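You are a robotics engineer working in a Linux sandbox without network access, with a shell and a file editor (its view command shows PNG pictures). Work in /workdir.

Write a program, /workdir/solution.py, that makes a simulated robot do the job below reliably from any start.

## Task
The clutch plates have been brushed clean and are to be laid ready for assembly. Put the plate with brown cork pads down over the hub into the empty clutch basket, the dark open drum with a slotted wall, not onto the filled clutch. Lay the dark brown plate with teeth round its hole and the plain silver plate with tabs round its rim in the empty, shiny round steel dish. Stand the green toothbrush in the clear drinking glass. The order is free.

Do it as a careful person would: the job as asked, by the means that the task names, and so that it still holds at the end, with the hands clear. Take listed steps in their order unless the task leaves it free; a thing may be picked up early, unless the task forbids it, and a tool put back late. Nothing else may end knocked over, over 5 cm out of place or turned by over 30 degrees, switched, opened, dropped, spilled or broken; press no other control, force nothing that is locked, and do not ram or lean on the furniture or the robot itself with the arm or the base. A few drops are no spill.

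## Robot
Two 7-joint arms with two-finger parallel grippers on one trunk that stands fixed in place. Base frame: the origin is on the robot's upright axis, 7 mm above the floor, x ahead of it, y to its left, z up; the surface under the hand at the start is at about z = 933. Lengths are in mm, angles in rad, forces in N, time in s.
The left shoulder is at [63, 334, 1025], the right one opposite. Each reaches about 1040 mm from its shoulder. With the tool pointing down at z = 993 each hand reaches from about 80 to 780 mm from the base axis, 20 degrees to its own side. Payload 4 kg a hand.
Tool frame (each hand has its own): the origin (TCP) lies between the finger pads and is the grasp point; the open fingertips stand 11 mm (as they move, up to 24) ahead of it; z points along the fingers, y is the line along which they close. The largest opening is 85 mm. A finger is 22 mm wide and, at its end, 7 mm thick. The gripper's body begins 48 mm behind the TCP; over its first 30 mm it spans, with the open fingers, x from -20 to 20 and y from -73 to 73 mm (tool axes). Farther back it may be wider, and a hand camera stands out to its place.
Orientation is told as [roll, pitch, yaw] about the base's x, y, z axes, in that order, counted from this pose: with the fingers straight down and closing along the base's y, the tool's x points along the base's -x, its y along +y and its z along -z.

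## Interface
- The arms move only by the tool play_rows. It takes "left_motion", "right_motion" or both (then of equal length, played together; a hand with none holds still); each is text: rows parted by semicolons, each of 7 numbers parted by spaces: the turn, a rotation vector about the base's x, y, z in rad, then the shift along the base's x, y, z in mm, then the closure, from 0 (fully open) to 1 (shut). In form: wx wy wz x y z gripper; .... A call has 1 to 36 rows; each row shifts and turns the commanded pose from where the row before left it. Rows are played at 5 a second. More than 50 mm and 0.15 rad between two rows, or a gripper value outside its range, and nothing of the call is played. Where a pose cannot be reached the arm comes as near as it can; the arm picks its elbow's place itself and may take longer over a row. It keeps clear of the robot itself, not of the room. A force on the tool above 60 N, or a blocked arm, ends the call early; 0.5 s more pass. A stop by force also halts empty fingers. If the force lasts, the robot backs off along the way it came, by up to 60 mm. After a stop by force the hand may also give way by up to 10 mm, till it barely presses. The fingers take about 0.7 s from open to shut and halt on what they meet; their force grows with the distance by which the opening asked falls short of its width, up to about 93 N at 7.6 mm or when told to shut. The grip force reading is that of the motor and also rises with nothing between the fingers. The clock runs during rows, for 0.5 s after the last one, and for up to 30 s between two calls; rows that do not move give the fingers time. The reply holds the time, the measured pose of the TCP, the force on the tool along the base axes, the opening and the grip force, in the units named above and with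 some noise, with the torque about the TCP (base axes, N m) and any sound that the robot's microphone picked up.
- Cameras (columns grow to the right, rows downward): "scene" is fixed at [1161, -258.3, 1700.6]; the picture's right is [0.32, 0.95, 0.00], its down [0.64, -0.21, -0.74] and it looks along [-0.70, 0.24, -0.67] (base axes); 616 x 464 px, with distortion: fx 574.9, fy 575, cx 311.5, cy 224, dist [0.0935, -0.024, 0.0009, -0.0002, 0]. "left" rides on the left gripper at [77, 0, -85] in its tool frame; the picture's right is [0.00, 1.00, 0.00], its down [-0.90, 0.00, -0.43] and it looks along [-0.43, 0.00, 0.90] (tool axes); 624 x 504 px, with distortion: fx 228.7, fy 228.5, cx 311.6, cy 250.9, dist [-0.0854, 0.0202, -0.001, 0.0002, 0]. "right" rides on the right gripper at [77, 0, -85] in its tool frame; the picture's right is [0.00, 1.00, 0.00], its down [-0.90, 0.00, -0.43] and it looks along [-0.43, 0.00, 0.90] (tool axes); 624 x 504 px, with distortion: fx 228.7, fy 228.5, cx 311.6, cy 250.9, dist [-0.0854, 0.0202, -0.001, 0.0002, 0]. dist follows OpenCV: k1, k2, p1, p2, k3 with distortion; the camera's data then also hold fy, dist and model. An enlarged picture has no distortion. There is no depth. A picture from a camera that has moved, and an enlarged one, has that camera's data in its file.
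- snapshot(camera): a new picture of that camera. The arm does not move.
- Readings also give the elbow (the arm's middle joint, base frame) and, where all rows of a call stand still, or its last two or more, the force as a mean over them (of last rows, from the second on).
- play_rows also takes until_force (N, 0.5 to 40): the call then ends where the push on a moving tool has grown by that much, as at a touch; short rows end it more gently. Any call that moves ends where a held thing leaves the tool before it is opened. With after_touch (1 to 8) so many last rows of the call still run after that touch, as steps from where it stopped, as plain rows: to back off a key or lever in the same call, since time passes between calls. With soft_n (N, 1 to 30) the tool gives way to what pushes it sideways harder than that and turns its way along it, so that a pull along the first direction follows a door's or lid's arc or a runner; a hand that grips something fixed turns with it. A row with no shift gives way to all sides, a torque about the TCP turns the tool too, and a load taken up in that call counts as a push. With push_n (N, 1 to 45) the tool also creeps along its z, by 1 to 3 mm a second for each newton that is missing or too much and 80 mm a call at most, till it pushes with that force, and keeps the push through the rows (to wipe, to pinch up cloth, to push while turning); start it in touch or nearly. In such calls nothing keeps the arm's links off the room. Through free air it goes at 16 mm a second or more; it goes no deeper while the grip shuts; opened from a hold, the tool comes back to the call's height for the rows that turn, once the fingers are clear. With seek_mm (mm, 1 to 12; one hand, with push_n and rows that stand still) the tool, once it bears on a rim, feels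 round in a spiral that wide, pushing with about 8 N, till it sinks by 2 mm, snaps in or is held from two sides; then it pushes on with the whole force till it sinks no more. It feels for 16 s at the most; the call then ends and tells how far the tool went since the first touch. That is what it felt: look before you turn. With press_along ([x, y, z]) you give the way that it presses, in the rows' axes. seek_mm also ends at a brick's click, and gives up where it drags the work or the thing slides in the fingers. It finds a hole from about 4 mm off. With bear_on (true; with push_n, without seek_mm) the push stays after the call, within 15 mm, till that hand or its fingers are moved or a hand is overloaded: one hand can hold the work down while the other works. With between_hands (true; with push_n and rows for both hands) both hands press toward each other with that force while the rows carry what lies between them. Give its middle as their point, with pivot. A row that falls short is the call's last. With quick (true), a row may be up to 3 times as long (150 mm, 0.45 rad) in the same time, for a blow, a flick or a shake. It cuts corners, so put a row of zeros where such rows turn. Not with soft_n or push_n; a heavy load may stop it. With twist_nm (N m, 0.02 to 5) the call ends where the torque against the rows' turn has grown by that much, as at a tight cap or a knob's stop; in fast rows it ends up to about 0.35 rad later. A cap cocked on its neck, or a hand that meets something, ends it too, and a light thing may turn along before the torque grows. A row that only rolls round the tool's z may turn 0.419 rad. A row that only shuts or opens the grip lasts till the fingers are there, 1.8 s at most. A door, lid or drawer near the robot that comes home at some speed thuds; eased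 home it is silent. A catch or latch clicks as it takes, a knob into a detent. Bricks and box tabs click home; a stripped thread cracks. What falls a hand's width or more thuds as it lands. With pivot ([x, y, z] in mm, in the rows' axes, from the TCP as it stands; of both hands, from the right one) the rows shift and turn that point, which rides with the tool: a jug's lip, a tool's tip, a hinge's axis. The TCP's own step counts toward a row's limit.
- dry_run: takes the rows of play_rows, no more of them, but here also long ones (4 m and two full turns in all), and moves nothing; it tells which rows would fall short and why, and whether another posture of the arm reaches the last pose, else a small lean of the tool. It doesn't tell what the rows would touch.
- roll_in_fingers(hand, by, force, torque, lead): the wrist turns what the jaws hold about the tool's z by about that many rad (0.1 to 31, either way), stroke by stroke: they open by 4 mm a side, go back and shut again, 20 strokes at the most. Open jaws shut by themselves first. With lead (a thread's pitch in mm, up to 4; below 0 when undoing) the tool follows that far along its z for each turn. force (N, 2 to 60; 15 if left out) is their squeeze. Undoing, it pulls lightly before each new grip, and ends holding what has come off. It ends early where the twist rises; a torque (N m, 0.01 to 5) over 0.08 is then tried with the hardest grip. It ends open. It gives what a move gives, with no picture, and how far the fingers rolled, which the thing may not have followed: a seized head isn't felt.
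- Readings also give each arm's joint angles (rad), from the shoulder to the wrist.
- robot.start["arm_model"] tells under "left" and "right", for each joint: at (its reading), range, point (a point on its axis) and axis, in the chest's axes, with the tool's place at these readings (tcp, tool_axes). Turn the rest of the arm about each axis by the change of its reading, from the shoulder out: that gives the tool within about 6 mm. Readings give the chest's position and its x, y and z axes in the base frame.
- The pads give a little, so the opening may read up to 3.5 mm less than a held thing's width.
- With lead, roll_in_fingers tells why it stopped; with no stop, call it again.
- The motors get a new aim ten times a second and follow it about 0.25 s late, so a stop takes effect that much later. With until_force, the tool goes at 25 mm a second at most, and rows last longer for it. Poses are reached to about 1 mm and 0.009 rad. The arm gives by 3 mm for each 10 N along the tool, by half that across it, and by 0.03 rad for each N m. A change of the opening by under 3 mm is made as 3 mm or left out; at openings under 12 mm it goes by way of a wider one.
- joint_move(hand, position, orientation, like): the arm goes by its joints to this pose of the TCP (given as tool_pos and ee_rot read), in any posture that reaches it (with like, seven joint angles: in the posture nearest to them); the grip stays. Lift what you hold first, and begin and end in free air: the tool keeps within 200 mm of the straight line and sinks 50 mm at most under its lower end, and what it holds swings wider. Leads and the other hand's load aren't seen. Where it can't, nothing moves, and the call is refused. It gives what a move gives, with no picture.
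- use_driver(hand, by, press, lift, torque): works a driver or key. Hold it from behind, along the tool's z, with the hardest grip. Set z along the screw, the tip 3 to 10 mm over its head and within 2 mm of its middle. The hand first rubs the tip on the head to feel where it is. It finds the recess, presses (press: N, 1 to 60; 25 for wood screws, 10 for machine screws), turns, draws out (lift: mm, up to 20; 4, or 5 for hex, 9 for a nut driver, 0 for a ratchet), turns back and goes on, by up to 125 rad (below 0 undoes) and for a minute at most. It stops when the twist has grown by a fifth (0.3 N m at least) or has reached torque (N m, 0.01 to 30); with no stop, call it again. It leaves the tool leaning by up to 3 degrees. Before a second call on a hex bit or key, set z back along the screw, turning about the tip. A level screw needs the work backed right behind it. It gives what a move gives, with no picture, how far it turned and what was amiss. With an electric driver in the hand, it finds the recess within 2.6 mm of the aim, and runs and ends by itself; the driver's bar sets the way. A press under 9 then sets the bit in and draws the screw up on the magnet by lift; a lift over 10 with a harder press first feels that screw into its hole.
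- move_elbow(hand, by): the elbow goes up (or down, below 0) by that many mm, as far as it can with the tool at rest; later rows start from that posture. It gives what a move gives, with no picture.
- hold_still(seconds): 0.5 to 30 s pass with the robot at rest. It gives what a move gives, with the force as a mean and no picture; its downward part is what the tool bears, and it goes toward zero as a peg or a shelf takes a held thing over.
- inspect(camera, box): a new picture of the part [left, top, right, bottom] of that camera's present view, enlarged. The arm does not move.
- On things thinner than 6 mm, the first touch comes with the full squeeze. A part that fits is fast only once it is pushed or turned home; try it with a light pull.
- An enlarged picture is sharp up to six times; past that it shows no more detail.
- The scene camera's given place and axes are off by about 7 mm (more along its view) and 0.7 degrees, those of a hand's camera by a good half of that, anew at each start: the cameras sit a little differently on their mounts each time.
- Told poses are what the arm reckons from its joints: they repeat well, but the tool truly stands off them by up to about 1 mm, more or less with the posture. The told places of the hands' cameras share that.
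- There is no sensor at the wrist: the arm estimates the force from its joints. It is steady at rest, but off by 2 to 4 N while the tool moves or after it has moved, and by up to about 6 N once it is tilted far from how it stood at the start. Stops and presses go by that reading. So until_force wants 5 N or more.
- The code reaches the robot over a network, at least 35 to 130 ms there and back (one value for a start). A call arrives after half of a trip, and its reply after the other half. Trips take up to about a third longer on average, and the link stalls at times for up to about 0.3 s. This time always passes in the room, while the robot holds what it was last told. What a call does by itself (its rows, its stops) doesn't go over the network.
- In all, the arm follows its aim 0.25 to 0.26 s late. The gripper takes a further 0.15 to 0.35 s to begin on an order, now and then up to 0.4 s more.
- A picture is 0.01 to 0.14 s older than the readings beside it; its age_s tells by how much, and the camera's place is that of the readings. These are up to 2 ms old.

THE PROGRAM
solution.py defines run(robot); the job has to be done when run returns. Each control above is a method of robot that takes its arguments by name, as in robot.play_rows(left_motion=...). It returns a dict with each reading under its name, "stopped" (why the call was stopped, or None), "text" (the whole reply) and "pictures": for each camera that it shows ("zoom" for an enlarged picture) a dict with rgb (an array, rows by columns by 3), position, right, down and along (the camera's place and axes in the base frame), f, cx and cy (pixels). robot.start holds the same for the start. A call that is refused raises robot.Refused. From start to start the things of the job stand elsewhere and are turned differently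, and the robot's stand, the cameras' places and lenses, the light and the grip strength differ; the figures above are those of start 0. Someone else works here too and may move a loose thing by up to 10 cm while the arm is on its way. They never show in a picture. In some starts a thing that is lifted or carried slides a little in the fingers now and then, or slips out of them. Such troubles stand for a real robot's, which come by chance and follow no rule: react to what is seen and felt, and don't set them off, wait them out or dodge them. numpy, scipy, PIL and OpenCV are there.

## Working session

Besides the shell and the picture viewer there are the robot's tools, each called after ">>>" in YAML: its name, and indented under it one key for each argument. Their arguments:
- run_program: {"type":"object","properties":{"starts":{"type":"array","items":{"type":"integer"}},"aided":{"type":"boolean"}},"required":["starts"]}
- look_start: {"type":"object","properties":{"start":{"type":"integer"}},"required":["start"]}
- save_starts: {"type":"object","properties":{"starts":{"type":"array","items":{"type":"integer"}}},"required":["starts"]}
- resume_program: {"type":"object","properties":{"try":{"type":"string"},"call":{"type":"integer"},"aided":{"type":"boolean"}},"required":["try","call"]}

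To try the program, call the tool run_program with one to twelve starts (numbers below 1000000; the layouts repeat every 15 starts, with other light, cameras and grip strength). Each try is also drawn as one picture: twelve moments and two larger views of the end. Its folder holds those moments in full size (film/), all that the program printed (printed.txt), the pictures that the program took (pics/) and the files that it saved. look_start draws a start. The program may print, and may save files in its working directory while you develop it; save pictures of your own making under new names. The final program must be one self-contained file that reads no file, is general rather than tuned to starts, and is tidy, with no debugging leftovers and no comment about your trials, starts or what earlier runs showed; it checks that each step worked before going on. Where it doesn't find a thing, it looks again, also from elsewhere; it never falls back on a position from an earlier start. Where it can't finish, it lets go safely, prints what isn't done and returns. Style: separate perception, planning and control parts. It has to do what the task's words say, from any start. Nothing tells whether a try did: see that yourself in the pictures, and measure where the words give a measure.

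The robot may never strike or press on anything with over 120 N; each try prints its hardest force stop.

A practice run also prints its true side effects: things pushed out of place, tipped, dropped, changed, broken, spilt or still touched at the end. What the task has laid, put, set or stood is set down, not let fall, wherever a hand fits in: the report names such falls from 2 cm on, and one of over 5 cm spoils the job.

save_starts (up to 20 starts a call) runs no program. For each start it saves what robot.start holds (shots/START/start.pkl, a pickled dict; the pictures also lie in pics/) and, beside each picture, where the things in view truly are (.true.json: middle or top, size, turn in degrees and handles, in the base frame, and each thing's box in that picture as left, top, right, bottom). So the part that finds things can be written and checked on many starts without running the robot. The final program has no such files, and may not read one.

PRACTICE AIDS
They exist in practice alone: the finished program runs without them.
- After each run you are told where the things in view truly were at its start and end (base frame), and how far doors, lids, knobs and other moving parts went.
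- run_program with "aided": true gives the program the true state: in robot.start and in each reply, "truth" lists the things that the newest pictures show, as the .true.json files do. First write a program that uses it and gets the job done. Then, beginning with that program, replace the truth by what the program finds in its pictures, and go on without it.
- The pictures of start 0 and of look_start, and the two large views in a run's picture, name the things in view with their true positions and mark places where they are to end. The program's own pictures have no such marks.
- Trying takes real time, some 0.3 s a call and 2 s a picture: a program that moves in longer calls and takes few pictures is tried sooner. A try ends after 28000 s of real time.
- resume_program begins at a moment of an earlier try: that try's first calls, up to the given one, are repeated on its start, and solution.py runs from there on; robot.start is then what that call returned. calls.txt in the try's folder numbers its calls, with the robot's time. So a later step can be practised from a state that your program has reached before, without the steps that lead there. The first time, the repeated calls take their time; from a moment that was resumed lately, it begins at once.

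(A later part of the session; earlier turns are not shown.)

```bash
cd /workdir && cat src/c_planning.py
```

```text
# ======================================================================================
# Planning
# ======================================================================================

CAMERA_IN_TOOL = np.array([77.0, 0.0, -85.0])
RING = {CORK: (29.1, 50.0), TABBED: (29.1, 50.0), TOOTHED: (24.5, 50.0)}
AZIMUTH_STEP = {CORK: 60, TABBED: 60, TOOTHED: 15}
PINCH_AZIMUTHS = {CORK: (30, 17, 43), TABBED: (30, 17, 43), TOOTHED: (7.5,)}
GRIP_DEPTH, TOOTH_DEPTH = 9.0, 3.0
BRUSH_OPENING, NUDGE_OPENING = 27.0, 66.0


def prism_distance(across, above):
    outside = np.hypot(np.maximum(across, 0), np.maximum(above, 0))
    return outside + np.minimum(np.maximum(across, above), 0)


def post(radius, top):
    return lambda q: prism_distance(norm(q[:, :2]) - radius, q[:, 2] - top)


def box(half_x, half_y, top):
    return lambda q: prism_distance(np.max(abs(q[:, :2]) - (half_x, half_y), 1), q[:, 2] - top)


def rod(half, height, radius):
    return lambda q: norm(q - np.clip(q, (-half, 0, height), (half, 0, height))) - radius


def wall(foot, rim, top):
    def distance(q):
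        radius = np.interp(q[:, 2], (0, top), (foot, rim))
        return prism_distance(abs(norm(q[:, :2]) - radius) - 2, q[:, 2] - top)
    return distance


SOLIDS = {
    CORK: [post(56, 4)], TABBED: [post(56, 2)], TOOTHED: [post(50, 2)],
    BASKET: [post(55, WALL_TOP), post(26.5, 29.2), post(19, HUB_TOP)],
    DISH: [wall(62, 74, 42), post(64, DISH_FLOOR)], GLASS: [wall(31, 38.5, GLASS_TOP + 1)],
    BRUSH: [rod(BRUSH_HALF, 7, 8)],
}


def load_balls(load):
    """A held thing as balls in the tool frame."""
    if load.kind == BRUSH:
        centres = np.linspace((6 - BRUSH_HALF, 0, BRUSH_AXIS), (BRUSH_HALF, 0, BRUSH_AXIS), 32)
        radius = 6.0
    else:
        rings = [arc(radius, 0, spacing=5) for radius in np.arange(47.5, RING[load.kind][0], -5)]
        if load.kind != TOOTHED:
            rings.append(repeated(6, arc(53, 0, -10, 10, spacing=5)))
        centres, radius = np.vstack(rings)[:, :3] + UP * 2.5, 2.5
    return np.c_[load.pose.world(centres * load.scale), np.full(len(centres), radius)]


class Bench:
    """What is known of the table top and the things on it.

    A thing that is absent has been lifted, or was not seen where it is listed. Some way left of
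    the things the table has ended, and room is left there for furniture as high as a chair's back.
    """

    FURNITURE_HEIGHT = 180.0

    def __init__(self, level):
        self.level, self.left_end = level, 0.0
        self.things, self.absent = {}, set()
        self.blocks = []

    def put(self, thing):
        self.things[thing.kind] = thing
        self.absent.discard(thing.kind)
        self.left_end = max(self.left_end, thing.p[1] + 190)

    def with_only(self, kind):
        """The table as it would be with nothing on it or beside it but this thing."""
        bare = Bench(self.level)
        bare.things, bare.left_end = {kind: self.things[kind]}, np.inf
        return bare

    def add_block(self, pose, size):
        self.blocks = [block for block in self.blocks if norm(block[0].p - pose.p) > 130]
        self.blocks.append((pose, size))

    def set_level(self, level):
        self.level = level
        for kind, thing in self.things.items():
            if kind not in PLATES and not self.at_goal(kind):
                self.things[kind] = thing.at(thing.pose.raised(level - thing.p[2]))

    def at_goal(self, kind, within=45.0):
        """Whether a thing was last known to be over or in its goal."""
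        thing, goal = self.things.get(kind), self.things.get(GOALS.get(kind))
        return bool(thing and goal) and norm((thing.p - goal.p)[:2]) < within

    def is_laid(self, plate):
        """Whether a plate lies right down in its goal."""
        within, height = (6, 1) if plate.kind == CORK else (22, DISH_FLOOR)
        return self.at_goal(plate.kind, within) and abs(plate.p[2] - self.level - height) < 8

    def is_on_block(self, thing):
        """Whether a thing is a plate that lies flat and raised, but not on one of the goals."""
        return (thing.kind in PLATES and thing.p[2] > self.level + 28 and thing.pose.tilt < 5 * DEG
                and all(norm((thing.p - other.p)[:2]) > 70 for other in self.things.values()
                        if other.kind in GOALS.values()))

    def edge_ahead(self, plate, direction):
        """The way from a plate's middle to that edge of its block which lies in this direction.

        None if there is no such edge, or if the plate would have to go along the brink of another.
        """
        for pose, size in self.blocks:
            place, along = pose.local(plate.p), direction @ pose.R
            axis = np.argmax(abs(along[:2]))
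            if box(*size)(place[None])[0] < 5 and abs(along[axis]) > 0.96:
                sign = np.sign(along[axis])
                way = max(size[axis] - sign * place[axis], 1.0)
                end = place + along * max(way - 12, 0)
                if size[1 - axis] - max(abs(place[1 - axis]), abs(end[1 - axis])) > min(way, 22):
                    return pose.R[:, axis] * sign * way
        return None

    def beyond_things(self, place):
        """How far a place lies outside the span of the things, where the table is sure to be."""
        corners = [thing.p for thing in self.things.values()]
        for pose, size in self.blocks:
            corners += [pose.world(np.multiply(size, (*signs, 0)))
                        for signs in itertools.product((-1, 1), repeat=2)]
        hull = cv2.convexHull(np.float32(corners)[:, :2].copy())
        return max(0.0, -cv2.pointPolygonTest(hull, place[:2].tolist(), True))

    def leads_away(self, place, direction):
        """Whether a direction leads away from all the things, to where the table may end."""
        middle = np.mean([thing.p for thing in self.things.values()], 0)
        return unit((place - middle)[:2]) @ unit(direction[:2]) > 0.75

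    def clearance(self, tool, balls, skip=(), above=-np.inf):
        """The least distance from balls that ride on the tool to the table and the things.

        The table and the blocks are left out if their tops are not above the given height.
        """
        centres, radii = tool.world(balls[:, :3]), balls[:, 3]
        heights = centres[:, 2] - self.level
        least = np.min(prism_distance(self.left_end - centres[:, 1],
                                      heights - self.FURNITURE_HEIGHT) - radii)
        if self.level > above:
            least = min(least, np.min(heights - radii))
        for pose, size in self.blocks:
            if pose.p[2] + size[2] > above:
                least = min(least, np.min(box(*size)(pose.local(centres)) - radii))
        for thing in self.things.values():
            if thing.kind not in skip and thing.kind not in self.absent:
                q = thing.pose.local(centres) / thing.scale
                for solid in SOLIDS[thing.kind]:
                    least = min(least, np.min(solid(q) * thing.scale - radii))
        return least


class Reach:
    """One arm's reach, with the elbow taken to be up."""

    NEAR, FAR = 300.0, 722.0

    def __init__(self, start, side):
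        model = start["arm_model"][side]
        joints = np.array(model["point"])
        self.shoulder = np.append(joints[0, :2], joints[1, 2]) + start["chest position"]
        self.upper = norm(joints[3] - joints[1])
        self.fore = norm(joints[5] - joints[3])
        self.hand = norm(model["tcp"] - joints[5])

    def wrist(self, tool):
        return tool.p - self.hand * tool.R[:, 2] - self.shoulder

    def posture(self, tool):
        """The wrist's bend, its twist, and the part of the twist that its last joint makes."""
        span = norm(self.wrist(tool))
        cosine = (span ** 2 + self.fore ** 2 - self.upper ** 2) / (2 * span * self.fore)
        forearm = axes(UP, self.wrist(tool)) @ turn([0, -np.arccos(np.clip(cosine, -1, 1)), 0])
        hand = forearm.T @ tool.R
        bend = swing(UP, hand[:, 2])
        return norm(bend), turn_vector(turn(-bend) @ hand)[2], -bearing(hand[2])

    def strain(self, *tools):
        """How awkward these poses are: near 0 when easy, infinite when out of reach."""
        worst = 0.0
        for tool in tools:
            wrist, (bend, *twists) = self.wrist(tool), self.posture(tool)
            span, twist = norm(wrist), np.abs(twists).max()
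            if not (self.NEAR < span < self.FAR and bend < 1.95 and twist < 2.95
                    and wrist[0] > 60 and norm(wrist[:2]) > 140):
                return np.inf
            worst = max(worst, ((span - 520) / 200) ** 4 + (twist / 2.6) ** 4
                        + (bend - 1.0) ** 4 + (bearing(wrist) / 1.4) ** 4
                        + (190 / norm(wrist[:2])) ** 6)
        return worst

    def swivel(self, tool, elbow):
        """By what angle the elbow has swung aside from its highest place."""
        return abs(bearing((elbow - self.shoulder) @ axes(UP, self.wrist(tool))))

    def stages(self, start, poses):
        """A path cut into parts, in each of which the hand and the arm turn by a radian or so."""
        turns = np.cumsum([a.angle_to(b) + abs(bearing(self.wrist(b)) - bearing(self.wrist(a)))
                           for a, b in itertools.pairwise([start, *poses])])
        cuts = np.searchsorted(turns, np.linspace(0, turns[-1], 2 + int(turns[-1] / 1.4))[:-1])
        return [poses[first:last] for first, last in itertools.pairwise([*cuts, len(poses)])]

    def within(self, tool):
        """The pose, shifted level as far as is needed to bring the wrist into reach."""
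        wrist = self.wrist(tool)
        span = np.clip(norm(wrist), self.NEAR - 10, self.FAR + 4)
        level = np.sqrt(max(span ** 2 - wrist[2] ** 2, 1.0))
        return tool.moved((level - norm(wrist[:2])) * heading(bearing(wrist)))

    def line(self, a, b, step, angle):
        """Poses from a to b in small steps, twisting the way that the wrist can."""
        lean = swing(a.R[:, 2], b.R[:, 2])
        spin = turn_vector((turn(lean) @ a.R).T @ b.R)[2]
        twist = self.posture(b)[1] - self.posture(a)[1]
        spin = twist + wrap(spin - twist)
        count = int(np.ceil(max(1, norm(b.p - a.p) / step, np.hypot(norm(lean), spin) / angle)))
        return [self.within(Pose(a.p + (b.p - a.p) * t, turn(lean * t) @ a.R @ turn(UP * spin * t)))
                for t in np.arange(1, count) / count] + [b]


def headroom(bench, tool, balls):
    """By how much a pose has to be raised to be well clear of the table and the things."""
    lift = 0.0
    while (room := bench.clearance(tool.raised(lift), balls)) < 17:
        lift += max(17 - room, 3)
    return lift


def plan_detour(bench, reach, a, b, load):
    """A way point that keeps a load low, level and over bare table for much of its way."""
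    shadow = np.array([[0, 0, 0, 60.0]])

    def risk(place):
        room = bench.clearance(Pose(place), shadow, [GOALS[load.kind]], bench.level)
        return np.clip(-room / 8, 0, 5) + bench.beyond_things(place) / 12

    def cost(via):
        corners = [np.append((tool @ load.pose).p[:2], bench.level) for tool in (a, via, b)]
        bend = max(reach.posture(tool)[0] for tool in reach.line(via.raised(60), b, 60, 0.4))
        return 30 * reach.strain(via, via.raised(60)) + 3000 * max(bend - 1.88, 0) + sum(
            norm(end - start) * (1 + tilt + np.mean([*map(risk, np.linspace(start, end, 12))]))
            for (start, end), tilt in zip(itertools.pairwise(corners), (0, (b @ load.pose).tilt)))

    line = reach.line(a, b, 20, 0.12)
    aside, low = heading(bearing(b.p - a.p) + np.pi / 2), min(a.p[2], b.p[2])
    offsets, vias = sorted(range(-160, 161, 20), key=abs), []
    for share, offset in itertools.product((0.5, 0.35, 0.65, 0.2, 0.05), offsets):
        tool = line[int(share * len(line))]
        tool = tool.turned(swing((tool @ load.pose).R[:, 2], UP), tool.p)
        vias.append(tool.moved(aside * offset).raised(low - tool.p[2]))
    return min(vias, key=cost)


def plan_route(bench, reach, a, b, balls, load):
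    """Way points from a to b that rise only where the things call for it."""
    corners = [a, b]
    if load and norm((b.p - a.p)[:2]) > 120:
        corners.insert(1, plan_detour(bench, reach, a, b, load))
    line = [a] + [tool for ends in itertools.pairwise(corners)
                  for tool in reach.line(*ends, 12 if load else 20, 0.065)]
    needs = np.array([headroom(bench, tool, balls) for tool in line])
    way = []
    for index in [*range(0, len(line) - 1, 2), len(line) - 1]:
        slope = 12 * np.maximum(abs(np.arange(len(line)) - index) - 2, 0)
        way.append(reach.within(line[index].raised(np.max(needs - slope))))
    return [tool for tool in way if min(tool.apart(a), tool.apart(b)) > 1] + [b]


def upright_pose(bench, reach, azimuth):
    """A pose high up in this direction from the shoulder, with the upper arm about upright."""
    place = reach.shoulder + 310 * heading(azimuth)
    return Pose([*place[:2], bench.level + 280], axes(heading(azimuth), -UP))


def view_pose(point, azimuth, pitch, distance, aim, beside):
    """A tool pose whose camera sees the point, by aim toward the fingers and by beside off them."""
    ahead = heading(azimuth)
    R = axes(ahead, ahead * np.sin(pitch) - UP * np.cos(pitch))
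    ray = R @ unit([-np.sin(aim), np.tan(beside), np.cos(aim)])
    return Pose(point - distance * ray - R @ CAMERA_IN_TOOL, R)


def plan_view(bench, reach, point, balls, aside=0, pitch=15, distance=200, aim=14, beside=0):
    """An easy view of a point that comes near to the one asked for (in degrees), or None."""
    outward = bearing(point - reach.shoulder)
    changes = itertools.product((0, -25, 25, -50, 50, -80, 80), (0, -12, 12, -24, 24, 36),
                                (0, 30, 60, 100))
    best, least = None, np.inf
    for cost, d_aside, d_pitch, further in sorted((np.abs(c) @ (1, 2, 0.6), *c) for c in changes):
        if cost >= least:
            break
        tool = view_pose(point, outward + (aside + d_aside) * DEG, (pitch + d_pitch) * DEG,
                         distance + further, aim * DEG, beside * DEG)
        cost += 15 * reach.strain(tool)
        if cost < least and bench.clearance(tool, balls) > 25:
            best, least = tool, cost
    return best


@dataclass
class Grip:
    """How a thing is taken.

    hold is the tool's pose in the thing's frame, with the fingertips level with its underside;
    they are meant to sink by depth below that. edge is the way to the edge of the thing's block,
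    if it has to be drawn out over it first.
    """

    hold: Pose
    opening: float
    squeeze: float
    cost: float
    depth: float = 0.0
    edge: np.ndarray = None

    def on(self, thing, height=0.0):
        return thing.pose @ self.hold.raised(height)


def pinch_pose(corner, ahead, pitch, width):
    """The tool pitched toward ahead, camera on that side, its pads' lowest edge at corner."""
    R = axes(ahead, ahead * np.sin(pitch) - UP * np.cos(pitch))
    return Pose(corner - R @ [-11 * np.sign(pitch), 0, fingertip(width)], R)


def finger_section(pitch, depth):
    """A pitched finger's width at this height, and how far its corner lies ahead of the middle."""
    behind = depth * np.tan(pitch)
    chord = min(behind + depth / np.tan(pitch), 22 / np.cos(pitch))
    return chord, behind - chord / 2


def ring_grips(plate, pitches, depth):
    """Grips across the ring between two tabs, with one finger in the hole and one outside.

    pitches gives the cost of each pitch. A pinch, which has no depth, fits between two teeth.
    """
    inner, outer = np.multiply(RING[plate.kind], plate.scale)
    firsts, play = ((30,), 6) if depth else (PINCH_AZIMUTHS[plate.kind], 9)
    squeeze = 6.5 + (TOOTH_DEPTH if plate.kind == TOOTHED and not depth else 0)
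    for (degrees, cost), first in itertools.product(pitches.items(), firsts):
        pitch = degrees * DEG
        chord, lead = finger_section(pitch, depth)
        width = outer - np.sqrt(inner ** 2 - chord ** 2 / 4)
        for step, side in itertools.product(range(0, 360, AZIMUTH_STEP[plate.kind]), (-90, 90)):
            outward, ahead = heading((first + step) * DEG), heading((first + step + side) * DEG)
            corner = outward * (outer - width / 2) + ahead * lead
            yield Grip(pinch_pose(corner, ahead, pitch, width), width + play, width - squeeze,
                       cost + (first != firsts[0]), depth), plate.pose.R @ outward


def plate_grips(bench, plate):
    """Deep grips where the fingertips can get below the plate, and pinches where they can't.

    Flat fingertips ride up over so thin an edge; the corners of a pitched tool bite on it.
    The cork plate is thicker, and a finger that went far through it would meet the hub.
    """
    if plate.kind == CORK:
        deep = ring_grips(plate, {45: 0, 35: 0.5, 55: 1}, 2.5)
        pinches = ring_grips(plate, {45: 10, 55: 11, 35: 12, 25: 15}, 0.0)
    else:
        deep = ring_grips(plate, {30: 0, 40: 0.5, 20: 1, 50: 1.5}, GRIP_DEPTH)
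        pinches = ring_grips(plate, {57: 10, 51: 13, 45: 17}, 0.0)
    for grip, outward in deep:
        if plate.kind != CORK and plate.pose.tilt < 5 * DEG:
            grip.edge = bench.edge_ahead(plate, outward)
        if grip.edge is not None:
            grip.cost += norm(grip.edge) / 20 + 5 * bench.leads_away(plate.p, grip.edge)
            yield grip
        elif not bench.is_on_block(plate) and bench.clearance(
                grip.on(plate, -grip.depth), hand_balls(grip.opening)[0], [plate.kind]) > 0:
            yield grip
    for grip, _ in pinches:
        yield grip


def brush_grips():
    """Pinches across the handle or else the neck or the head, with the camera toward the head."""
    places = ((4, 13), (-6, 13), (18, 10), (30, 7.5), (44, 6.5), (76, 12))
    for (along, width), play, pitch, roll, skew in itertools.product(
            places, (14, 8), (-25, -12, 0, 12), (0, -9, 9), (0, -10, 10)):
        middle = np.array([along, 0.0, 0.0])
        hold = pinch_pose(middle, heading(skew * DEG), pitch * DEG, width)
        hold = hold.turned([roll * DEG, 0, 0], middle + UP * BRUSH_AXIS).raised(abs(roll) * 0.3)
        cost = (abs(along - 4) / 16 + (14 - play) / 5 + abs(pitch + 25) / 40
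                + abs(roll) / 3 + abs(skew) / 6)
        yield Grip(hold, width + play + abs(skew) / 3, width - 6.5, cost)


def lowest_clear(bench, tool, balls):
    """The tool pose lowered until the balls come within 4 mm of something."""
    for step in (16, 4, 1):
        while bench.clearance(tool.raised(-step), balls) > 4:
            tool = tool.raised(-step)
    return tool


def basket_releases(bench, load):
    """Tool poses that hold the plate over the hub with its tabs above the slots."""
    basket = bench.things[BASKET]
    held = load.pose.inverse()
    for k in range(6):
        plate = basket.pose @ Pose(UP * (HUB_TOP * basket.scale - 6), turn(UP * k * np.pi / 3))
        yield plate @ held


def dish_releases(bench, load):
    """Tool poses that hold the plate as low in the dish as the hand fits, far edge down."""
    dish, bare = bench.things[DISH], bench.with_only(DISH)
    held = load.pose.inverse()
    ahead = heading(bearing(held.R[:, 2]))
    inward = -heading(bearing(held.world([-11, 0, fingertip(22)])))
    balls = np.vstack([*hand_balls(34), load_balls(load)])
    tries = []
    for lean, unpitch, shift in itertools.product((0, 4, 8), (0, 4, 8), (0, 3, 6)):
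        tilt = (np.cross(UP, inward) * lean + np.cross(UP, ahead) * unpitch) * DEG
        plate = Pose(dish.p + unit(2 * inward + ahead) * shift + UP * 70, turn(tilt))
        tries.append((lowest_clear(bare, plate @ held, balls), lean + unpitch + shift))
    best, _ = min(tries, key=lambda entry: (entry[0] @ load.pose).p[2] + entry[1] / 2)
    return [best.turned(UP * angle, dish.p) for angle in np.arange(0, 360, 10) * DEG]


def glass_releases(bench, load):
    """Tool poses that stand the handle on the glass's floor, leaning toward the far rim."""
    glass = bench.things[GLASS]
    held = load.pose.inverse()
    end = np.array([6 - BRUSH_HALF, 0, BRUSH_AXIS]) * load.scale
    hand = np.vstack(hand_balls(BRUSH_OPENING - 4))
    for lean in np.arange(30, 8, -2) * DEG:
        R = turn([0, lean - np.pi / 2, 0])
        foot = glass.p + np.array([-18, 0, GLASS_FLOOR + 6]) * glass.scale
        tool = Pose(foot - R @ end, R) @ held
        if bench.with_only(GLASS).clearance(tool, hand) > 4:
            break
    return [tool.turned(UP * angle, glass.p) for angle in np.arange(0, 360, 10) * DEG]


def way_in(bench, load, release):
    """Poses by which the load comes down to its release."""
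    if load.kind == BRUSH:
        lean = heading(bearing((release @ load.pose).R[:, 0]))
        return [release.moved(UP * 98 * bench.things[GLASS].scale + lean * 14)]
    if load.kind == CORK:
        return [release.raised(18)]
    return [release.moved(UP * 46 - heading(bearing(release.R[:, 0])) * 20), release.raised(36)]


RELEASES = {BASKET: basket_releases, DISH: dish_releases, GLASS: glass_releases}


def crowding(clearance, least):
    return np.inf if clearance < least else 2.0 * np.exp((least - clearance) / 6)


def plan_release(bench, reach, load, near=None):
    """The easiest tool pose at which to let the load go, and its cost."""
    goal = GOALS[load.kind]
    skip = [goal] + [kind for kind in GOALS if GOALS[kind] == goal]
    hand = np.vstack(hand_balls(34))
    best, least = None, np.inf
    for tool in RELEASES[goal](bench, load):
        cost = reach.strain(tool, *way_in(bench, load, tool))
        if near is not None:
            cost += 20 * tool.angle_to(near)
        if cost < least:
            cost += crowding(bench.clearance(tool, hand, skip), 6.0)
        if cost < least:
            best, least = tool, cost
    return best, least


def plan_nudge(bench, reach, plate):
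    """How to press on a plate that hangs on the basket, and a turn that takes it past the slots."""
    opening = NUDGE_OPENING * plate.scale
    hand = np.vstack(hand_balls(opening))
    period = OUTLINES[CORK].period
    sweep = np.copysign(1.1 * period, wrap(bench.things[BASKET].pose.yaw - plate.pose.yaw, period))
    top = plate.p + UP * (3 + fingertip(opening) + 40 * np.sin(plate.pose.tilt))

    def cost(tool):
        tools = [tool.turned(UP * angle, top) for angle in np.linspace(0, sweep, 5)]
        room = min(bench.clearance(other, hand, [CORK, BASKET]) for other in tools)
        slope = abs(tool.R[:, 1] @ plate.pose.R[:, 2])
        return reach.strain(*tools, tool.raised(55)) + crowding(room, 3.0) - 10 * slope

    presses = [Pose(top, axes(heading(yaw), -UP)) for yaw in np.arange(0, 360, 15) * DEG]
    return min(presses, key=cost), sweep


def plan_drag(bench, reach, plate):
    """How shut fingers get into the hole of a plate that leans in the dish, and their pull."""
    floor = bench.things[DISH].p + UP * DISH_FLOOR
    offset = (floor - plate.p) * (1, 1, 0)
    hole, depth = floor - offset + 5 * unit(offset), np.clip(plate.p[2] - floor[2], 1, 20)
    hand = np.vstack(hand_balls(0))
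    tries = []
    for yaw, pitch in itertools.product(np.arange(0, 360, 15) * DEG, np.array([5, 20, 35]) * DEG):
        corner = hole + heading(yaw) * finger_section(pitch, depth)[1]
        tool = pinch_pose(corner, heading(yaw), pitch, 0)
        pull = floor + unit(offset) * (RING[plate.kind][0] - 10) - corner
        tools = [tool.raised(12), tool.raised(12).moved(pull)]
        room = min(bench.clearance(other, hand, PLATES) for other in tools)
        cost = reach.strain(*tools, tool.raised(70)) + crowding(room, -4.0) + 3 * pitch
        tries.append((cost + abs(tool.R[:, 1] @ unit(offset)), tool, pull))
    return min(tries, key=lambda entry: entry[0])[1:]


def plan_grip(bench, reach, thing, avoid=()):
    """The easiest grip from which the thing can also be put in its place, and its cost."""
    options = []
    for grip in brush_grips() if thing.kind == BRUSH else plate_grips(bench, thing):
        tools = [grip.on(thing), grip.on(thing, -grip.depth)]
        if grip.edge is not None:
            tools[1] = tools[1].moved(grip.edge - 8 * unit(grip.edge))
        cost = grip.cost + reach.strain(*tools, grip.on(thing, 60), tools[1].raised(60))
        if cost < np.inf:
            fingers, rest = hand_balls(grip.opening)
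            room = min(min(bench.clearance(tool, fingers, [thing.kind], thing.p[2] + 10),
                           bench.clearance(tool, rest, [thing.kind])) for tool in tools)
            cost += crowding(room, 3.0)
            cost += sum(1.5 for tool in avoid if tool.angle_to(tools[0]) < 0.15)
            options.append((cost, grip))
    best, least, known = None, np.inf, {}
    for cost, grip in sorted(options, key=lambda option: option[0]):
        if cost >= least:
            break
        load = thing.at(grip.hold.inverse())
        key = tuple(np.round(np.r_[load.p, 20 * load.pose.R[:, 0 if thing.kind == BRUSH else 2]]))
        if key not in known:
            known[key] = plan_release(bench, reach, load)[1]
        if cost + known[key] < least:
            best, least = grip, cost + known[key]
    return best, least
```

```bash
cd /workdir && for s in 47 50 54 57; do echo "== $s"; cat runs/032_start$s/printed.txt | head -30; grep -v "^ *$" runs/032_start$s/debug.txt | cut -c1-220 | tail -45; done
```

```text
== 47
tabbed plate: FORCED DROP at 45
toothed plate: FORCED DROP at 71
toothed plate: there is no room to grip the toothed plate
toothed plate: there is no room to grip the toothed plate
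cork plate: FORCED DROP at 68
toothed plate: there is no room to grip the toothed plate
toothed plate: there is no room to grip the toothed plate
Not done: the toothed plate is not in the steel dish (there is no room to grip the toothed plate).
283.6 #209 PRINT toothed plate: FORCED DROP at 71
285.3 #210 let go toothe 796,-19,984 t0 s1.003 E 14.6,5.7,12.3 y3 T38
288.4 #213   recognis [sight] sup 0.91 vis 1.00 steel  865,-2,942 t0 s1.014 E 0.7,0.5,0.6 y-0 T0
289.9 #215   recognis [sight] NONE toothe 796,-19,984 t0 s1.003 E 14.6,5.7,12.3 y3 T38
292.6 #218   recognis [scan] sup 0.89 vis 1.00 toothe 782,-24,971 t38 s1.003 E 0.6,0.1,-0.1 y-6 T38
298.3 #220   recognis [sight] sup 0.88 vis 1.00 toothe 782,-25,971 t38 s1.003 E 0.2,-0.1,-0.6 y-6 T38
299.9 #222   recognis [sight] sup 0.90 vis 1.00 toothe 782,-25,971 t38 s1.003 E 0.6,-0.0,-0.1 y-6 T38
299.9 #222 PRINT toothed plate: there is no room to grip the toothed plate
302.4 #224   recognis [sight] sup 0.91 vis 1.00 steel  865,-2,942 t0 s1.014 E 0.6,0.4,0.5 y-0 T0
303.7 #226   recognis [sight] sup 0.89 vis 1.00 toothe 782,-25,972 t38 s1.003 E 0.1,-0.0,0.2 y-6 T38
303.7 #226 PRINT toothed plate: there is no room to grip the toothed plate
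306.4 #228   recognis [sight] sup 0.99 vis 1.00 clutch 706,42,942 t0 s0.991 E 0.4,0.0,0.9 y0 T0
309.0 #230   recognis [sight] sup 0.99 vis 1.00 cork p 821,206,938 t0 s1.025 E 0.2,0.0,-3.4 y-0 T0
312.4 #232   recognis [look_again] sup 1.00 vis 0.63 cork p 820,206,942 t0 s1.004 E -0.3,0.1,0.8 y-0 T0
315.3 #234   recognis [look_again] sup 1.00 vis 0.67 cork p 820,205,942 t0 s1.005 E -0.3,-0.0,0.5 y-0 T0
322.7 #239  touch left pitch 45 cork p 820,205,942 t0 s1.008 E -0.4,-0.2,0.0 y-0 T0
325.7 #242   follow [check_load] sup 1.00 vis 0.60 cork p 822,206,950 t0 s1.008 E 0.6,0.6,-0.1 y0 T1
325.7 #242 picked gap 21.1 force 50.2
335.4 #245 PRINT cork plate: FORCED DROP at 68
337.2 #246 let go cork p 760,83,940 t0 s1.008 E -41.7,-29.7,-1.2 y-16 T0
338.9 #248   recognis [sight] NONE cork p 760,83,940 t0 s1.008 E -41.7,-29.7,-1.2 y-16 T0
340.9 #251   recognis [scan] sup 1.00 vis 1.00 cork p 801,113,941 t0 s1.008 E -0.5,0.2,-0.2 y-0 T0
349.0 #254   recognis [sight] sup 1.00 vis 1.00 cork p 801,113,941 t0 s1.008 E -0.2,0.3,-0.2 y-0 T0
353.6 #256   ! move_elbow None [('left hand out of reach, approached as far as the a', 'row 1')]
353.6 #257   recognis [look_again] sup 1.00 vis 0.65 cork p 801,113,941 t0 s1.008 E -0.1,0.2,-0.2 y-0 T0
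356.5 #259   recognis [look_again] sup 1.00 vis 0.65 cork p 801,113,942 t0 s1.008 E -0.2,0.4,0.1 y-0 T0
363.9 #264  touch left pitch 45 cork p 801,113,941 t0 s1.010 E -0.3,0.3,-0.2 y-0 T0
367.7 #267   follow [check_load] sup 1.00 vis 0.58 cork p 802,113,950 t0 s1.010 E 0.3,-0.1,-0.1 y-0 T0
367.7 #267 picked gap 21.1 force 50.3
371.8 #269   follow [check_load] sup 0.98 vis 0.58 cork p 705,41,1007 t0 s1.010 E -0.4,0.9,1.0 y-1 T0
371.8 #270   goal clutch 706,41,942 t0 s0.992 E 0.2,-0.1,0.7 y0 T0 
375.2 #273   goal clutch 706,42,942 t0 s0.992 E 0.3,0.0,0.7 y0 T0 
375.2 #274   follow [check_load] sup 0.99 vis 0.58 cork p 705,41,989 t0 s1.010 E -0.1,0.9,0.4 y0 T1
378.8 #278   follow [check_load] sup 0.97 vis 0.58 cork p 705,42,987 t1 s1.010 E -0.5,0.2,0.5 y0 T1
381.5 #282   follow [check_load] sup 0.99 vis 0.58 cork p 707,43,990 t0 s1.010 E 0.0,1.0,0.1 y0 T0
386.0 #286 let go cork p 705,41,988 t0 s1.010 E -0.1,0.8,43.4 y-2 T0
389.3 #289   recognis [sight] sup 0.89 vis 1.00 cork p 705,41,944 t0 s1.010 E -0.1,0.8,-0.3 y-0 T0
391.3 #291   recognis [sight] sup 0.91 vis 1.00 steel  865,-2,942 t0 s1.013 E 0.7,0.4,0.7 y-0 T0
392.8 #293   recognis [sight] sup 0.89 vis 1.00 toothe 782,-25,972 t37 s1.003 E 0.7,0.1,0.2 y-6 T38
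392.8 #293 PRINT toothed plate: there is no room to grip the toothed plate
395.3 #295   recognis [sight] sup 0.91 vis 1.00 steel  865,-2,942 t0 s1.013 E 0.7,1.0,0.8 y-0 T0
396.6 #297   recognis [sight] sup 0.90 vis 1.00 toothe 782,-25,972 t37 s1.003 E 1.0,0.0,0.3 y-6 T38
396.6 #297 PRINT toothed plate: there is no room to grip the toothed plate
404.9 #300 PRINT Not done: the toothed plate is not in the steel dish (there is no room to grip the toothed plate).
404.9 #300 cpu 52.435952206
== 50
tabbed plate: the fingers missed the tabbed plate
tabbed plate: the fingers missed the tabbed plate
tabbed plate: FORCED DROP at 70
toothed plate: FORCED DROP at 41
cork plate: FORCED DROP at 91
Done.
198.7 #155   recognis [look_again] sup 0.99 vis 0.76 toothe 425,-136,994 t0 s1.000 E -0.6,0.0,1.8 y-1 T0
201.4 #157   recognis [look_again] sup 1.00 vis 0.74 toothe 425,-136,993 t0 s1.000 E -0.9,0.3,1.0 y-1 T0
208.1 #162  touch left pitch 30 toothe 424,-136,992 t0 s1.012 E -1.2,0.0,-0.8 y-1 T0
209.6 #164   recognis [look_again] sup 0.97 vis 0.69 toothe 426,-131,992 t0 s1.012 E -0.9,-0.2,-0.4 y-0 T0
216.7 #171   recognis [look_again] sup 0.96 vis 0.69 toothe 426,-126,992 t0 s1.014 E -1.1,-0.3,-0.7 y0 T0
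223.9 #178   recognis [look_again] sup 0.98 vis 0.68 toothe 428,-121,992 t0 s1.015 E -0.8,0.2,-0.9 y-0 T0
231.0 #185   recognis [look_again] sup 0.99 vis 0.68 toothe 429,-116,992 t0 s1.014 E -1.6,0.4,-0.6 y-0 T0
238.2 #192   recognis [look_again] sup 0.98 vis 0.69 toothe 430,-112,992 t0 s1.015 E -1.8,-0.0,-0.7 y-1 T0
245.3 #199   recognis [look_again] sup 0.96 vis 0.69 toothe 431,-109,991 t0 s1.016 E -1.6,-0.1,-1.1 y-1 T0
252.3 #206   recognis [look_again] sup 0.95 vis 0.69 toothe 431,-107,992 t0 s1.013 E -1.0,0.4,-0.6 y-0 T0
259.0 #213   recognis [look_again] sup 0.93 vis 0.68 toothe 432,-105,992 t0 s1.014 E -1.7,0.0,-0.6 y0 T0
264.6 #218  drawn depth 7.3 toothe 432,-106,992 t0 s1.016 E -1.7,1.0,-0.8 y0 T0 margin [12.5]
268.2 #221   follow [check_load] sup 0.88 vis 0.56 toothe 430,-107,1010 t1 s1.016 E -1.5,0.1,-0.5 y-0 T0
268.2 #221 picked gap 26.4 force 21.0
279.0 #224 PRINT toothed plate: FORCED DROP at 41
280.6 #225 let go toothe 630,-9,987 t0 s1.016 E -26.3,-2.7,20.0 y3 T6
283.8 #228   recognis [sight] sup 1.00 vis 1.00 steel  672,-6,961 t0 s0.965 E -0.4,-0.3,13.3 y0 T0
285.0 #230   recognis [sight] sup 0.93 vis 1.00 toothe 657,-6,966 t6 s1.016 E 0.9,0.2,-1.6 y-1 T6
286.6 #232   recognis [sight] sup 0.99 vis 1.00 clutch 517,53,946 t0 s0.961 E -0.1,-0.1,-1.6 y-1 T0
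289.5 #234   recognis [sight] sup 1.00 vis 1.00 cork p 734,219,943 t0 s0.997 E -0.2,0.2,-4.9 y-1 T0
292.0 #236   recognis [look_again] sup 0.99 vis 0.64 cork p 734,220,946 t0 s0.978 E -0.7,1.4,-1.8 y-1 T0
295.5 #238   recognis [look_again] sup 1.00 vis 0.70 cork p 734,219,947 t0 s0.974 E -0.9,0.6,-0.1 y-1 T0
301.7 #243  touch left pitch 45 cork p 734,219,947 t0 s0.977 E -0.8,0.7,-0.7 y-1 T0
305.7 #246   follow [check_load] sup 1.00 vis 0.59 cork p 734,218,955 t1 s0.977 E -0.6,-0.1,-0.2 y-1 T0
305.7 #246 picked gap 20.5 force 29.6
318.2 #250 PRINT cork plate: FORCED DROP at 91
319.9 #251 let go cork p 598,100,945 t0 s0.977 E -9.8,-1.7,-2.5 y-9 T0
323.2 #254   recognis [sight] sup 0.98 vis 1.00 clutch 517,53,947 t0 s0.959 E -0.3,0.1,-0.7 y-1 T0
324.5 #256   recognis [sight] sup 1.00 vis 1.00 cork p 607,102,946 t0 s0.977 E -0.2,0.6,-1.2 y-0 T0
328.8 #258   ! move_elbow None [('left hand out of reach, approached as far as the a', 'row 1')]
332.4 #260   ! move_elbow None [('left hand out of reach, approached as far as the a', 'row 1')]
332.4 #261   recognis [look_again] sup 1.00 vis 0.62 cork p 607,104,945 t0 s0.977 E -0.1,2.2,-2.1 y-0 T0
335.1 #263   recognis [look_again] sup 1.00 vis 0.65 cork p 608,104,947 t0 s0.973 E 0.1,2.1,-0.5 y-0 T0
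341.5 #268  touch left pitch 45 cork p 608,104,947 t0 s0.975 E 0.1,2.1,-0.8 y-0 T0
344.4 #271   follow [check_load] sup 0.99 vis 0.57 cork p 608,105,956 t0 s0.975 E 0.9,0.8,-0.7 y-0 T0
344.4 #271 picked gap 20.1 force 29.8
346.8 #273   follow [check_load] sup 0.99 vis 0.57 cork p 517,54,1009 t1 s0.975 E -0.6,1.1,0.2 y-0 T1
346.8 #274   goal clutch 517,55,946 t0 s0.961 E -0.2,2.1,-1.1 y-1 T0 
349.2 #277   goal clutch 517,54,946 t0 s0.961 E -0.4,1.7,-1.1 y-1 T0 
349.2 #278   follow [check_load] sup 0.97 vis 0.57 cork p 517,55,991 t0 s0.975 E -0.3,1.4,0.1 y-0 T0
351.6 #282   follow [check_load] sup 0.99 vis 0.57 cork p 517,54,991 t0 s0.975 E -0.6,0.9,-0.6 y0 T0
353.2 #283 let go cork p 517,54,991 t0 s0.975 E 0.4,1.9,41.4 y-1 T0
357.3 #287   recognis [sight] sup 0.91 vis 1.00 cork p 516,53,949 t0 s0.975 E -0.6,0.1,-0.2 y-1 T0
363.1 #290 PRINT Done.
363.1 #290 cpu 38.875786875
== 54
tabbed plate: FORCED DROP at 67
toothed plate: FORCED DROP at 37
cork plate: FORCED DROP at 39
Done.
242.3 #183   recognis [look_again] sup 0.94 vis 0.69 toothe 466,-110,983 t0 s1.017 E -0.5,-0.5,-0.2 y1 T0
249.2 #190   recognis [look_again] sup 0.95 vis 0.68 toothe 466,-109,983 t0 s1.016 E -1.5,-1.1,-0.3 y0 T0
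256.4 #197   recognis [look_again] sup 0.95 vis 0.69 toothe 466,-107,984 t0 s1.015 E -1.2,-0.6,0.0 y-0 T0
263.3 #204   recognis [look_again] sup 0.96 vis 0.69 toothe 467,-107,983 t0 s1.016 E -0.8,-1.2,-0.3 y0 T0
270.5 #211   recognis [look_again] sup 0.90 vis 0.68 toothe 467,-105,984 t0 s1.013 E -1.4,-0.6,0.7 y0 T1
277.2 #218   recognis [look_again] sup 0.93 vis 0.68 toothe 467,-105,983 t0 s1.019 E -1.3,-1.0,-0.5 y0 T0
282.9 #223  drawn depth 7.1 toothe 467,-104,983 t0 s1.016 E -1.2,-0.9,-0.1 y0 T0 margin [14.0]
286.1 #226   follow [check_load] sup 0.99 vis 0.58 toothe 467,-107,1002 t1 s1.016 E -0.7,-1.2,-0.7 y0 T0
286.1 #226 picked gap 26.3 force 22.4
296.9 #229 PRINT toothed plate: FORCED DROP at 37
298.5 #230 let go toothe 656,17,980 t0 s1.016 E -18.8,-8.0,17.8 y0 T11
301.8 #233   recognis [sight] sup 1.00 vis 1.00 steel  693,25,925 t0 s1.020 E 0.4,-0.9,-13.9 y0 T0
302.7 #235   recognis [sight] NONE toothe 656,17,980 t0 s1.016 E -18.8,-8.0,17.8 y0 T11
304.4 #239   recognis [scan] sup 0.86 vis 1.00 toothe 675,23,957 t10 s1.016 E 0.3,-1.3,-5.2 y-0 T11
310.4 #244   recognis [sight] sup 0.90 vis 1.00 toothe 674,23,961 t11 s1.016 E -0.4,-1.4,-1.9 y-0 T11
312.7 #246   recognis [sight] sup 0.95 vis 1.00 toothe 674,23,960 t10 s1.016 E -0.4,-1.4,-2.0 y-0 T11
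314.5 #248   recognis [sight] sup 0.89 vis 1.00 clutch 532,64,939 t0 s0.973 E 0.5,-0.6,0.6 y-0 T0
317.0 #250   recognis [sight] sup 0.99 vis 1.00 cork p 665,229,937 t0 s1.000 E -0.0,-0.1,-1.9 y-0 T0
323.4 #252   ! move_elbow None [('left hand out of reach, approached as far as the a', 'row 1')]
323.4 #253   recognis [look_again] sup 0.99 vis 0.62 cork p 665,229,940 t0 s0.986 E -0.6,-0.5,1.4 y-0 T0
326.2 #255   recognis [look_again] sup 0.99 vis 0.68 cork p 665,229,939 t0 s0.988 E -0.5,-0.2,0.9 y-0 T0
332.8 #260  touch left pitch 45 cork p 665,230,938 t0 s0.994 E -0.5,0.0,-0.1 y-0 T0
336.3 #263   follow [check_load] sup 1.00 vis 0.58 cork p 665,229,947 t1 s0.994 E -0.7,-0.9,-0.0 y-0 T0
336.3 #263 picked gap 20.7 force 27.5
347.4 #266 PRINT cork plate: FORCED DROP at 39
349.2 #267 let go cork p 563,87,936 t0 s0.994 E -59.1,-32.5,-2.3 y2 T0
353.1 #270   recognis [sight] NONE cork p 563,87,936 t0 s0.994 E -59.1,-32.5,-2.3 y2 T0
356.0 #273   recognis [scan] sup 0.98 vis 1.00 cork p 623,119,936 t0 s0.994 E 0.8,-0.2,-2.1 y1 T0
363.9 #275   recognis [sight] sup 1.00 vis 1.00 cork p 623,119,938 t0 s0.994 E 0.3,-0.2,-0.4 y1 T0
369.0 #277   ! move_elbow None [('left hand out of reach, approached as far as the a', 'row 1')]
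370.8 #279   recognis [look_again] sup 0.98 vis 0.62 cork p 622,120,938 t1 s0.994 E -0.5,0.2,-0.0 y1 T0
373.5 #281   recognis [look_again] sup 1.00 vis 0.68 cork p 622,120,939 t1 s0.996 E -0.4,0.2,0.1 y1 T0
380.2 #286  touch left pitch 45 cork p 622,120,938 t0 s0.998 E -0.4,0.2,-0.1 y1 T0
383.8 #289   follow [check_load] sup 0.96 vis 0.59 cork p 622,119,948 t1 s0.998 E -0.4,-0.1,-0.3 y-0 T0
383.8 #289 picked gap 20.7 force 27.9
386.3 #291   follow [check_load] sup 0.97 vis 0.59 cork p 531,63,1003 t0 s0.998 E -0.4,0.7,0.4 y-0 T1
386.3 #292   goal clutch 531,65,940 t0 s0.971 E -0.3,0.3,1.0 y1 T0 
388.7 #295   goal clutch 531,64,940 t0 s0.971 E -0.9,-0.1,1.0 y1 T0 
388.7 #296   follow [check_load] sup 0.98 vis 0.59 cork p 530,64,984 t1 s0.998 E -0.3,0.7,-0.1 y-0 T0
391.5 #300   follow [check_load] sup 0.96 vis 0.59 cork p 530,65,984 t0 s0.998 E -0.5,0.3,0.8 y-0 T1
394.1 #304   follow [check_load] sup 0.98 vis 0.59 cork p 530,63,984 t0 s0.998 E -1.1,0.8,1.0 y-0 T1
398.1 #308 let go cork p 531,65,985 t0 s0.998 E -0.6,0.3,43.1 y-2 T0
403.9 #312   recognis [sight] sup 0.93 vis 1.00 cork p 531,63,940 t0 s0.998 E -1.0,-1.0,-1.2 y0 T0
409.2 #315 PRINT Done.
409.2 #315 cpu 61.936106954
== 57
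tabbed plate: FORCED DROP at 31
toothed plate: the toothed plate has moved
toothed plate: FORCED DROP at 44
cork plate: the cork plate has moved
cork plate: FORCED DROP at 23
Done.
243.2 #180  drawn depth 6.6 toothe 496,-11,982 t0 s1.008 E -1.4,-0.8,-0.7 y0 T0 margin [12.0]
246.4 #183   follow [check_load] sup 0.99 vis 0.58 toothe 496,-10,1001 t1 s1.008 E -1.4,-0.4,-0.6 y0 T0
246.4 #183 picked gap 26.8 force 29.7
256.9 #186 PRINT toothed plate: FORCED DROP at 44
258.5 #187 let go toothe 673,107,979 t0 s1.008 E -28.1,-12.1,21.5 y4 T6
261.8 #190   recognis [sight] sup 1.00 vis 1.00 steel  716,122,938 t0 s0.955 E -0.0,-0.5,0.9 y-0 T0
263.0 #192   recognis [sight] NONE toothe 673,107,979 t0 s1.008 E -28.1,-12.1,21.5 y4 T6
264.8 #195   recognis [scan] sup 0.92 vis 1.00 toothe 702,118,955 t6 s1.008 E 0.8,-1.3,-2.4 y-1 T6
271.6 #201   recognis [sight] sup 0.95 vis 1.00 toothe 702,119,957 t6 s1.008 E 0.2,-0.5,-1.0 y-1 T6
273.9 #203   recognis [sight] sup 0.99 vis 1.00 toothe 701,119,956 t5 s1.008 E -0.6,-0.2,-1.0 y-1 T6
275.8 #205   recognis [sight] sup 0.99 vis 1.00 clutch 555,156,937 t0 s0.968 E -0.3,-0.3,-0.1 y-0 T0
278.2 #207   recognis [sight] sup 1.00 vis 1.00 cork p 750,335,936 t0 s0.987 E 0.0,-0.4,-1.2 y-1 T0
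284.7 #210   ! move_elbow None [('left hand out of reach, approached as far as the a', 'row 1')]
284.7 #211   recognis [look_again] sup 1.00 vis 0.60 cork p 749,335,937 t0 s0.982 E -0.1,-0.2,-0.7 y-1 T0
287.5 #213   recognis [look_again] NONE cork p 749,335,937 t0 s0.979 E 96.8,22.9,-0.1 y0 T0
287.5 #213 PRINT cork plate: the cork plate has moved
293.1 #217   recognis [sight] sup 0.99 vis 1.00 clutch 555,156,937 t0 s0.968 E -0.3,-0.4,-0.3 y-0 T0
295.3 #219   recognis [sight] NONE cork p 750,335,937 t0 s0.982 E 97.0,22.6,-0.1 y0 T0
297.1 #222   recognis [scan] sup 1.00 vis 1.00 cork p 652,312,937 t0 s0.982 E -0.1,-0.5,-0.7 y0 T0
299.9 #224   recognis [sight] sup 0.99 vis 1.00 cork p 652,312,938 t0 s0.980 E -0.6,-0.2,0.0 y0 T0
304.9 #227   recognis [look_again] sup 1.00 vis 0.66 cork p 652,313,937 t0 s0.981 E -0.9,0.3,-0.7 y0 T0
307.7 #229   recognis [look_again] sup 1.00 vis 0.67 cork p 652,312,938 t0 s0.978 E -0.5,-0.2,0.1 y0 T0
314.4 #234  touch left pitch 45 cork p 652,312,937 t0 s0.981 E -0.6,-0.1,-0.4 y0 T0
317.4 #237   follow [check_load] sup 0.99 vis 0.60 cork p 652,311,945 t1 s0.981 E 0.2,-0.3,-0.2 y0 T0
317.4 #237 picked gap 20.4 force 37.2
332.1 #241 PRINT cork plate: FORCED DROP at 23
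333.7 #242 let go cork p 573,174,934 t0 s0.981 E 4.1,-47.0,-23.9 y-3 T23
337.8 #245   recognis [sight] NONE cork p 573,174,934 t0 s0.981 E 4.1,-47.0,-23.9 y-3 T23
339.8 #248   recognis [scan] sup 0.98 vis 1.00 cork p 568,220,957 t24 s0.981 E -0.6,-1.8,-0.4 y-2 T23
346.8 #250   recognis [sight] sup 1.00 vis 1.00 cork p 568,222,957 t24 s0.981 E -0.8,0.2,-0.4 y-2 T23
349.3 #252   recognis [sight] sup 0.96 vis 1.00 cork p 568,221,957 t24 s0.981 E -0.7,-0.8,-0.5 y-2 T23
355.0 #255   recognis [look_again] sup 0.92 vis 0.70 cork p 568,221,957 t23 s0.981 E -0.7,-0.9,-0.6 y-2 T23
357.9 #257   recognis [look_again] sup 0.95 vis 0.65 cork p 568,220,957 t23 s0.981 E -0.6,-1.1,-0.3 y-2 T23
362.5 #261  touch left pitch 17 cork p 568,220,957 t23 s0.981 E -0.6,-1.1,-0.3 y-2 T23
365.3 #264   follow [check_load] sup 0.98 vis 0.62 cork p 569,220,970 t23 s0.981 E -0.2,-2.1,-0.6 y-2 T24
365.3 #264 picked gap 20.8 force 38.8
371.4 #267   follow [check_load] sup 1.00 vis 0.61 cork p 557,158,1001 t0 s0.981 E -0.3,0.1,0.5 y0 T0
371.4 #268   goal clutch 555,156,937 t0 s0.966 E -0.6,-0.2,-0.1 y-0 T0 
374.1 #271   goal clutch 554,157,937 t0 s0.966 E -1.0,0.1,-0.1 y-0 T0 
374.1 #272   follow [check_load] sup 1.00 vis 0.61 cork p 557,158,983 t0 s0.981 E -0.4,0.7,0.7 y0 T0
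376.8 #276   follow [check_load] sup 0.99 vis 0.61 cork p 554,157,982 t0 s0.981 E -0.1,0.1,0.2 y0 T0
378.3 #277 let go cork p 554,157,982 t0 s0.981 E -1.1,1.1,41.2 y-1 T0
381.5 #280   recognis [sight] sup 0.91 vis 1.00 cork p 555,155,941 t1 s0.981 E -0.5,-0.3,0.0 y-1 T0
386.0 #282 PRINT Done.
386.0 #282 cpu 65.876279785
```

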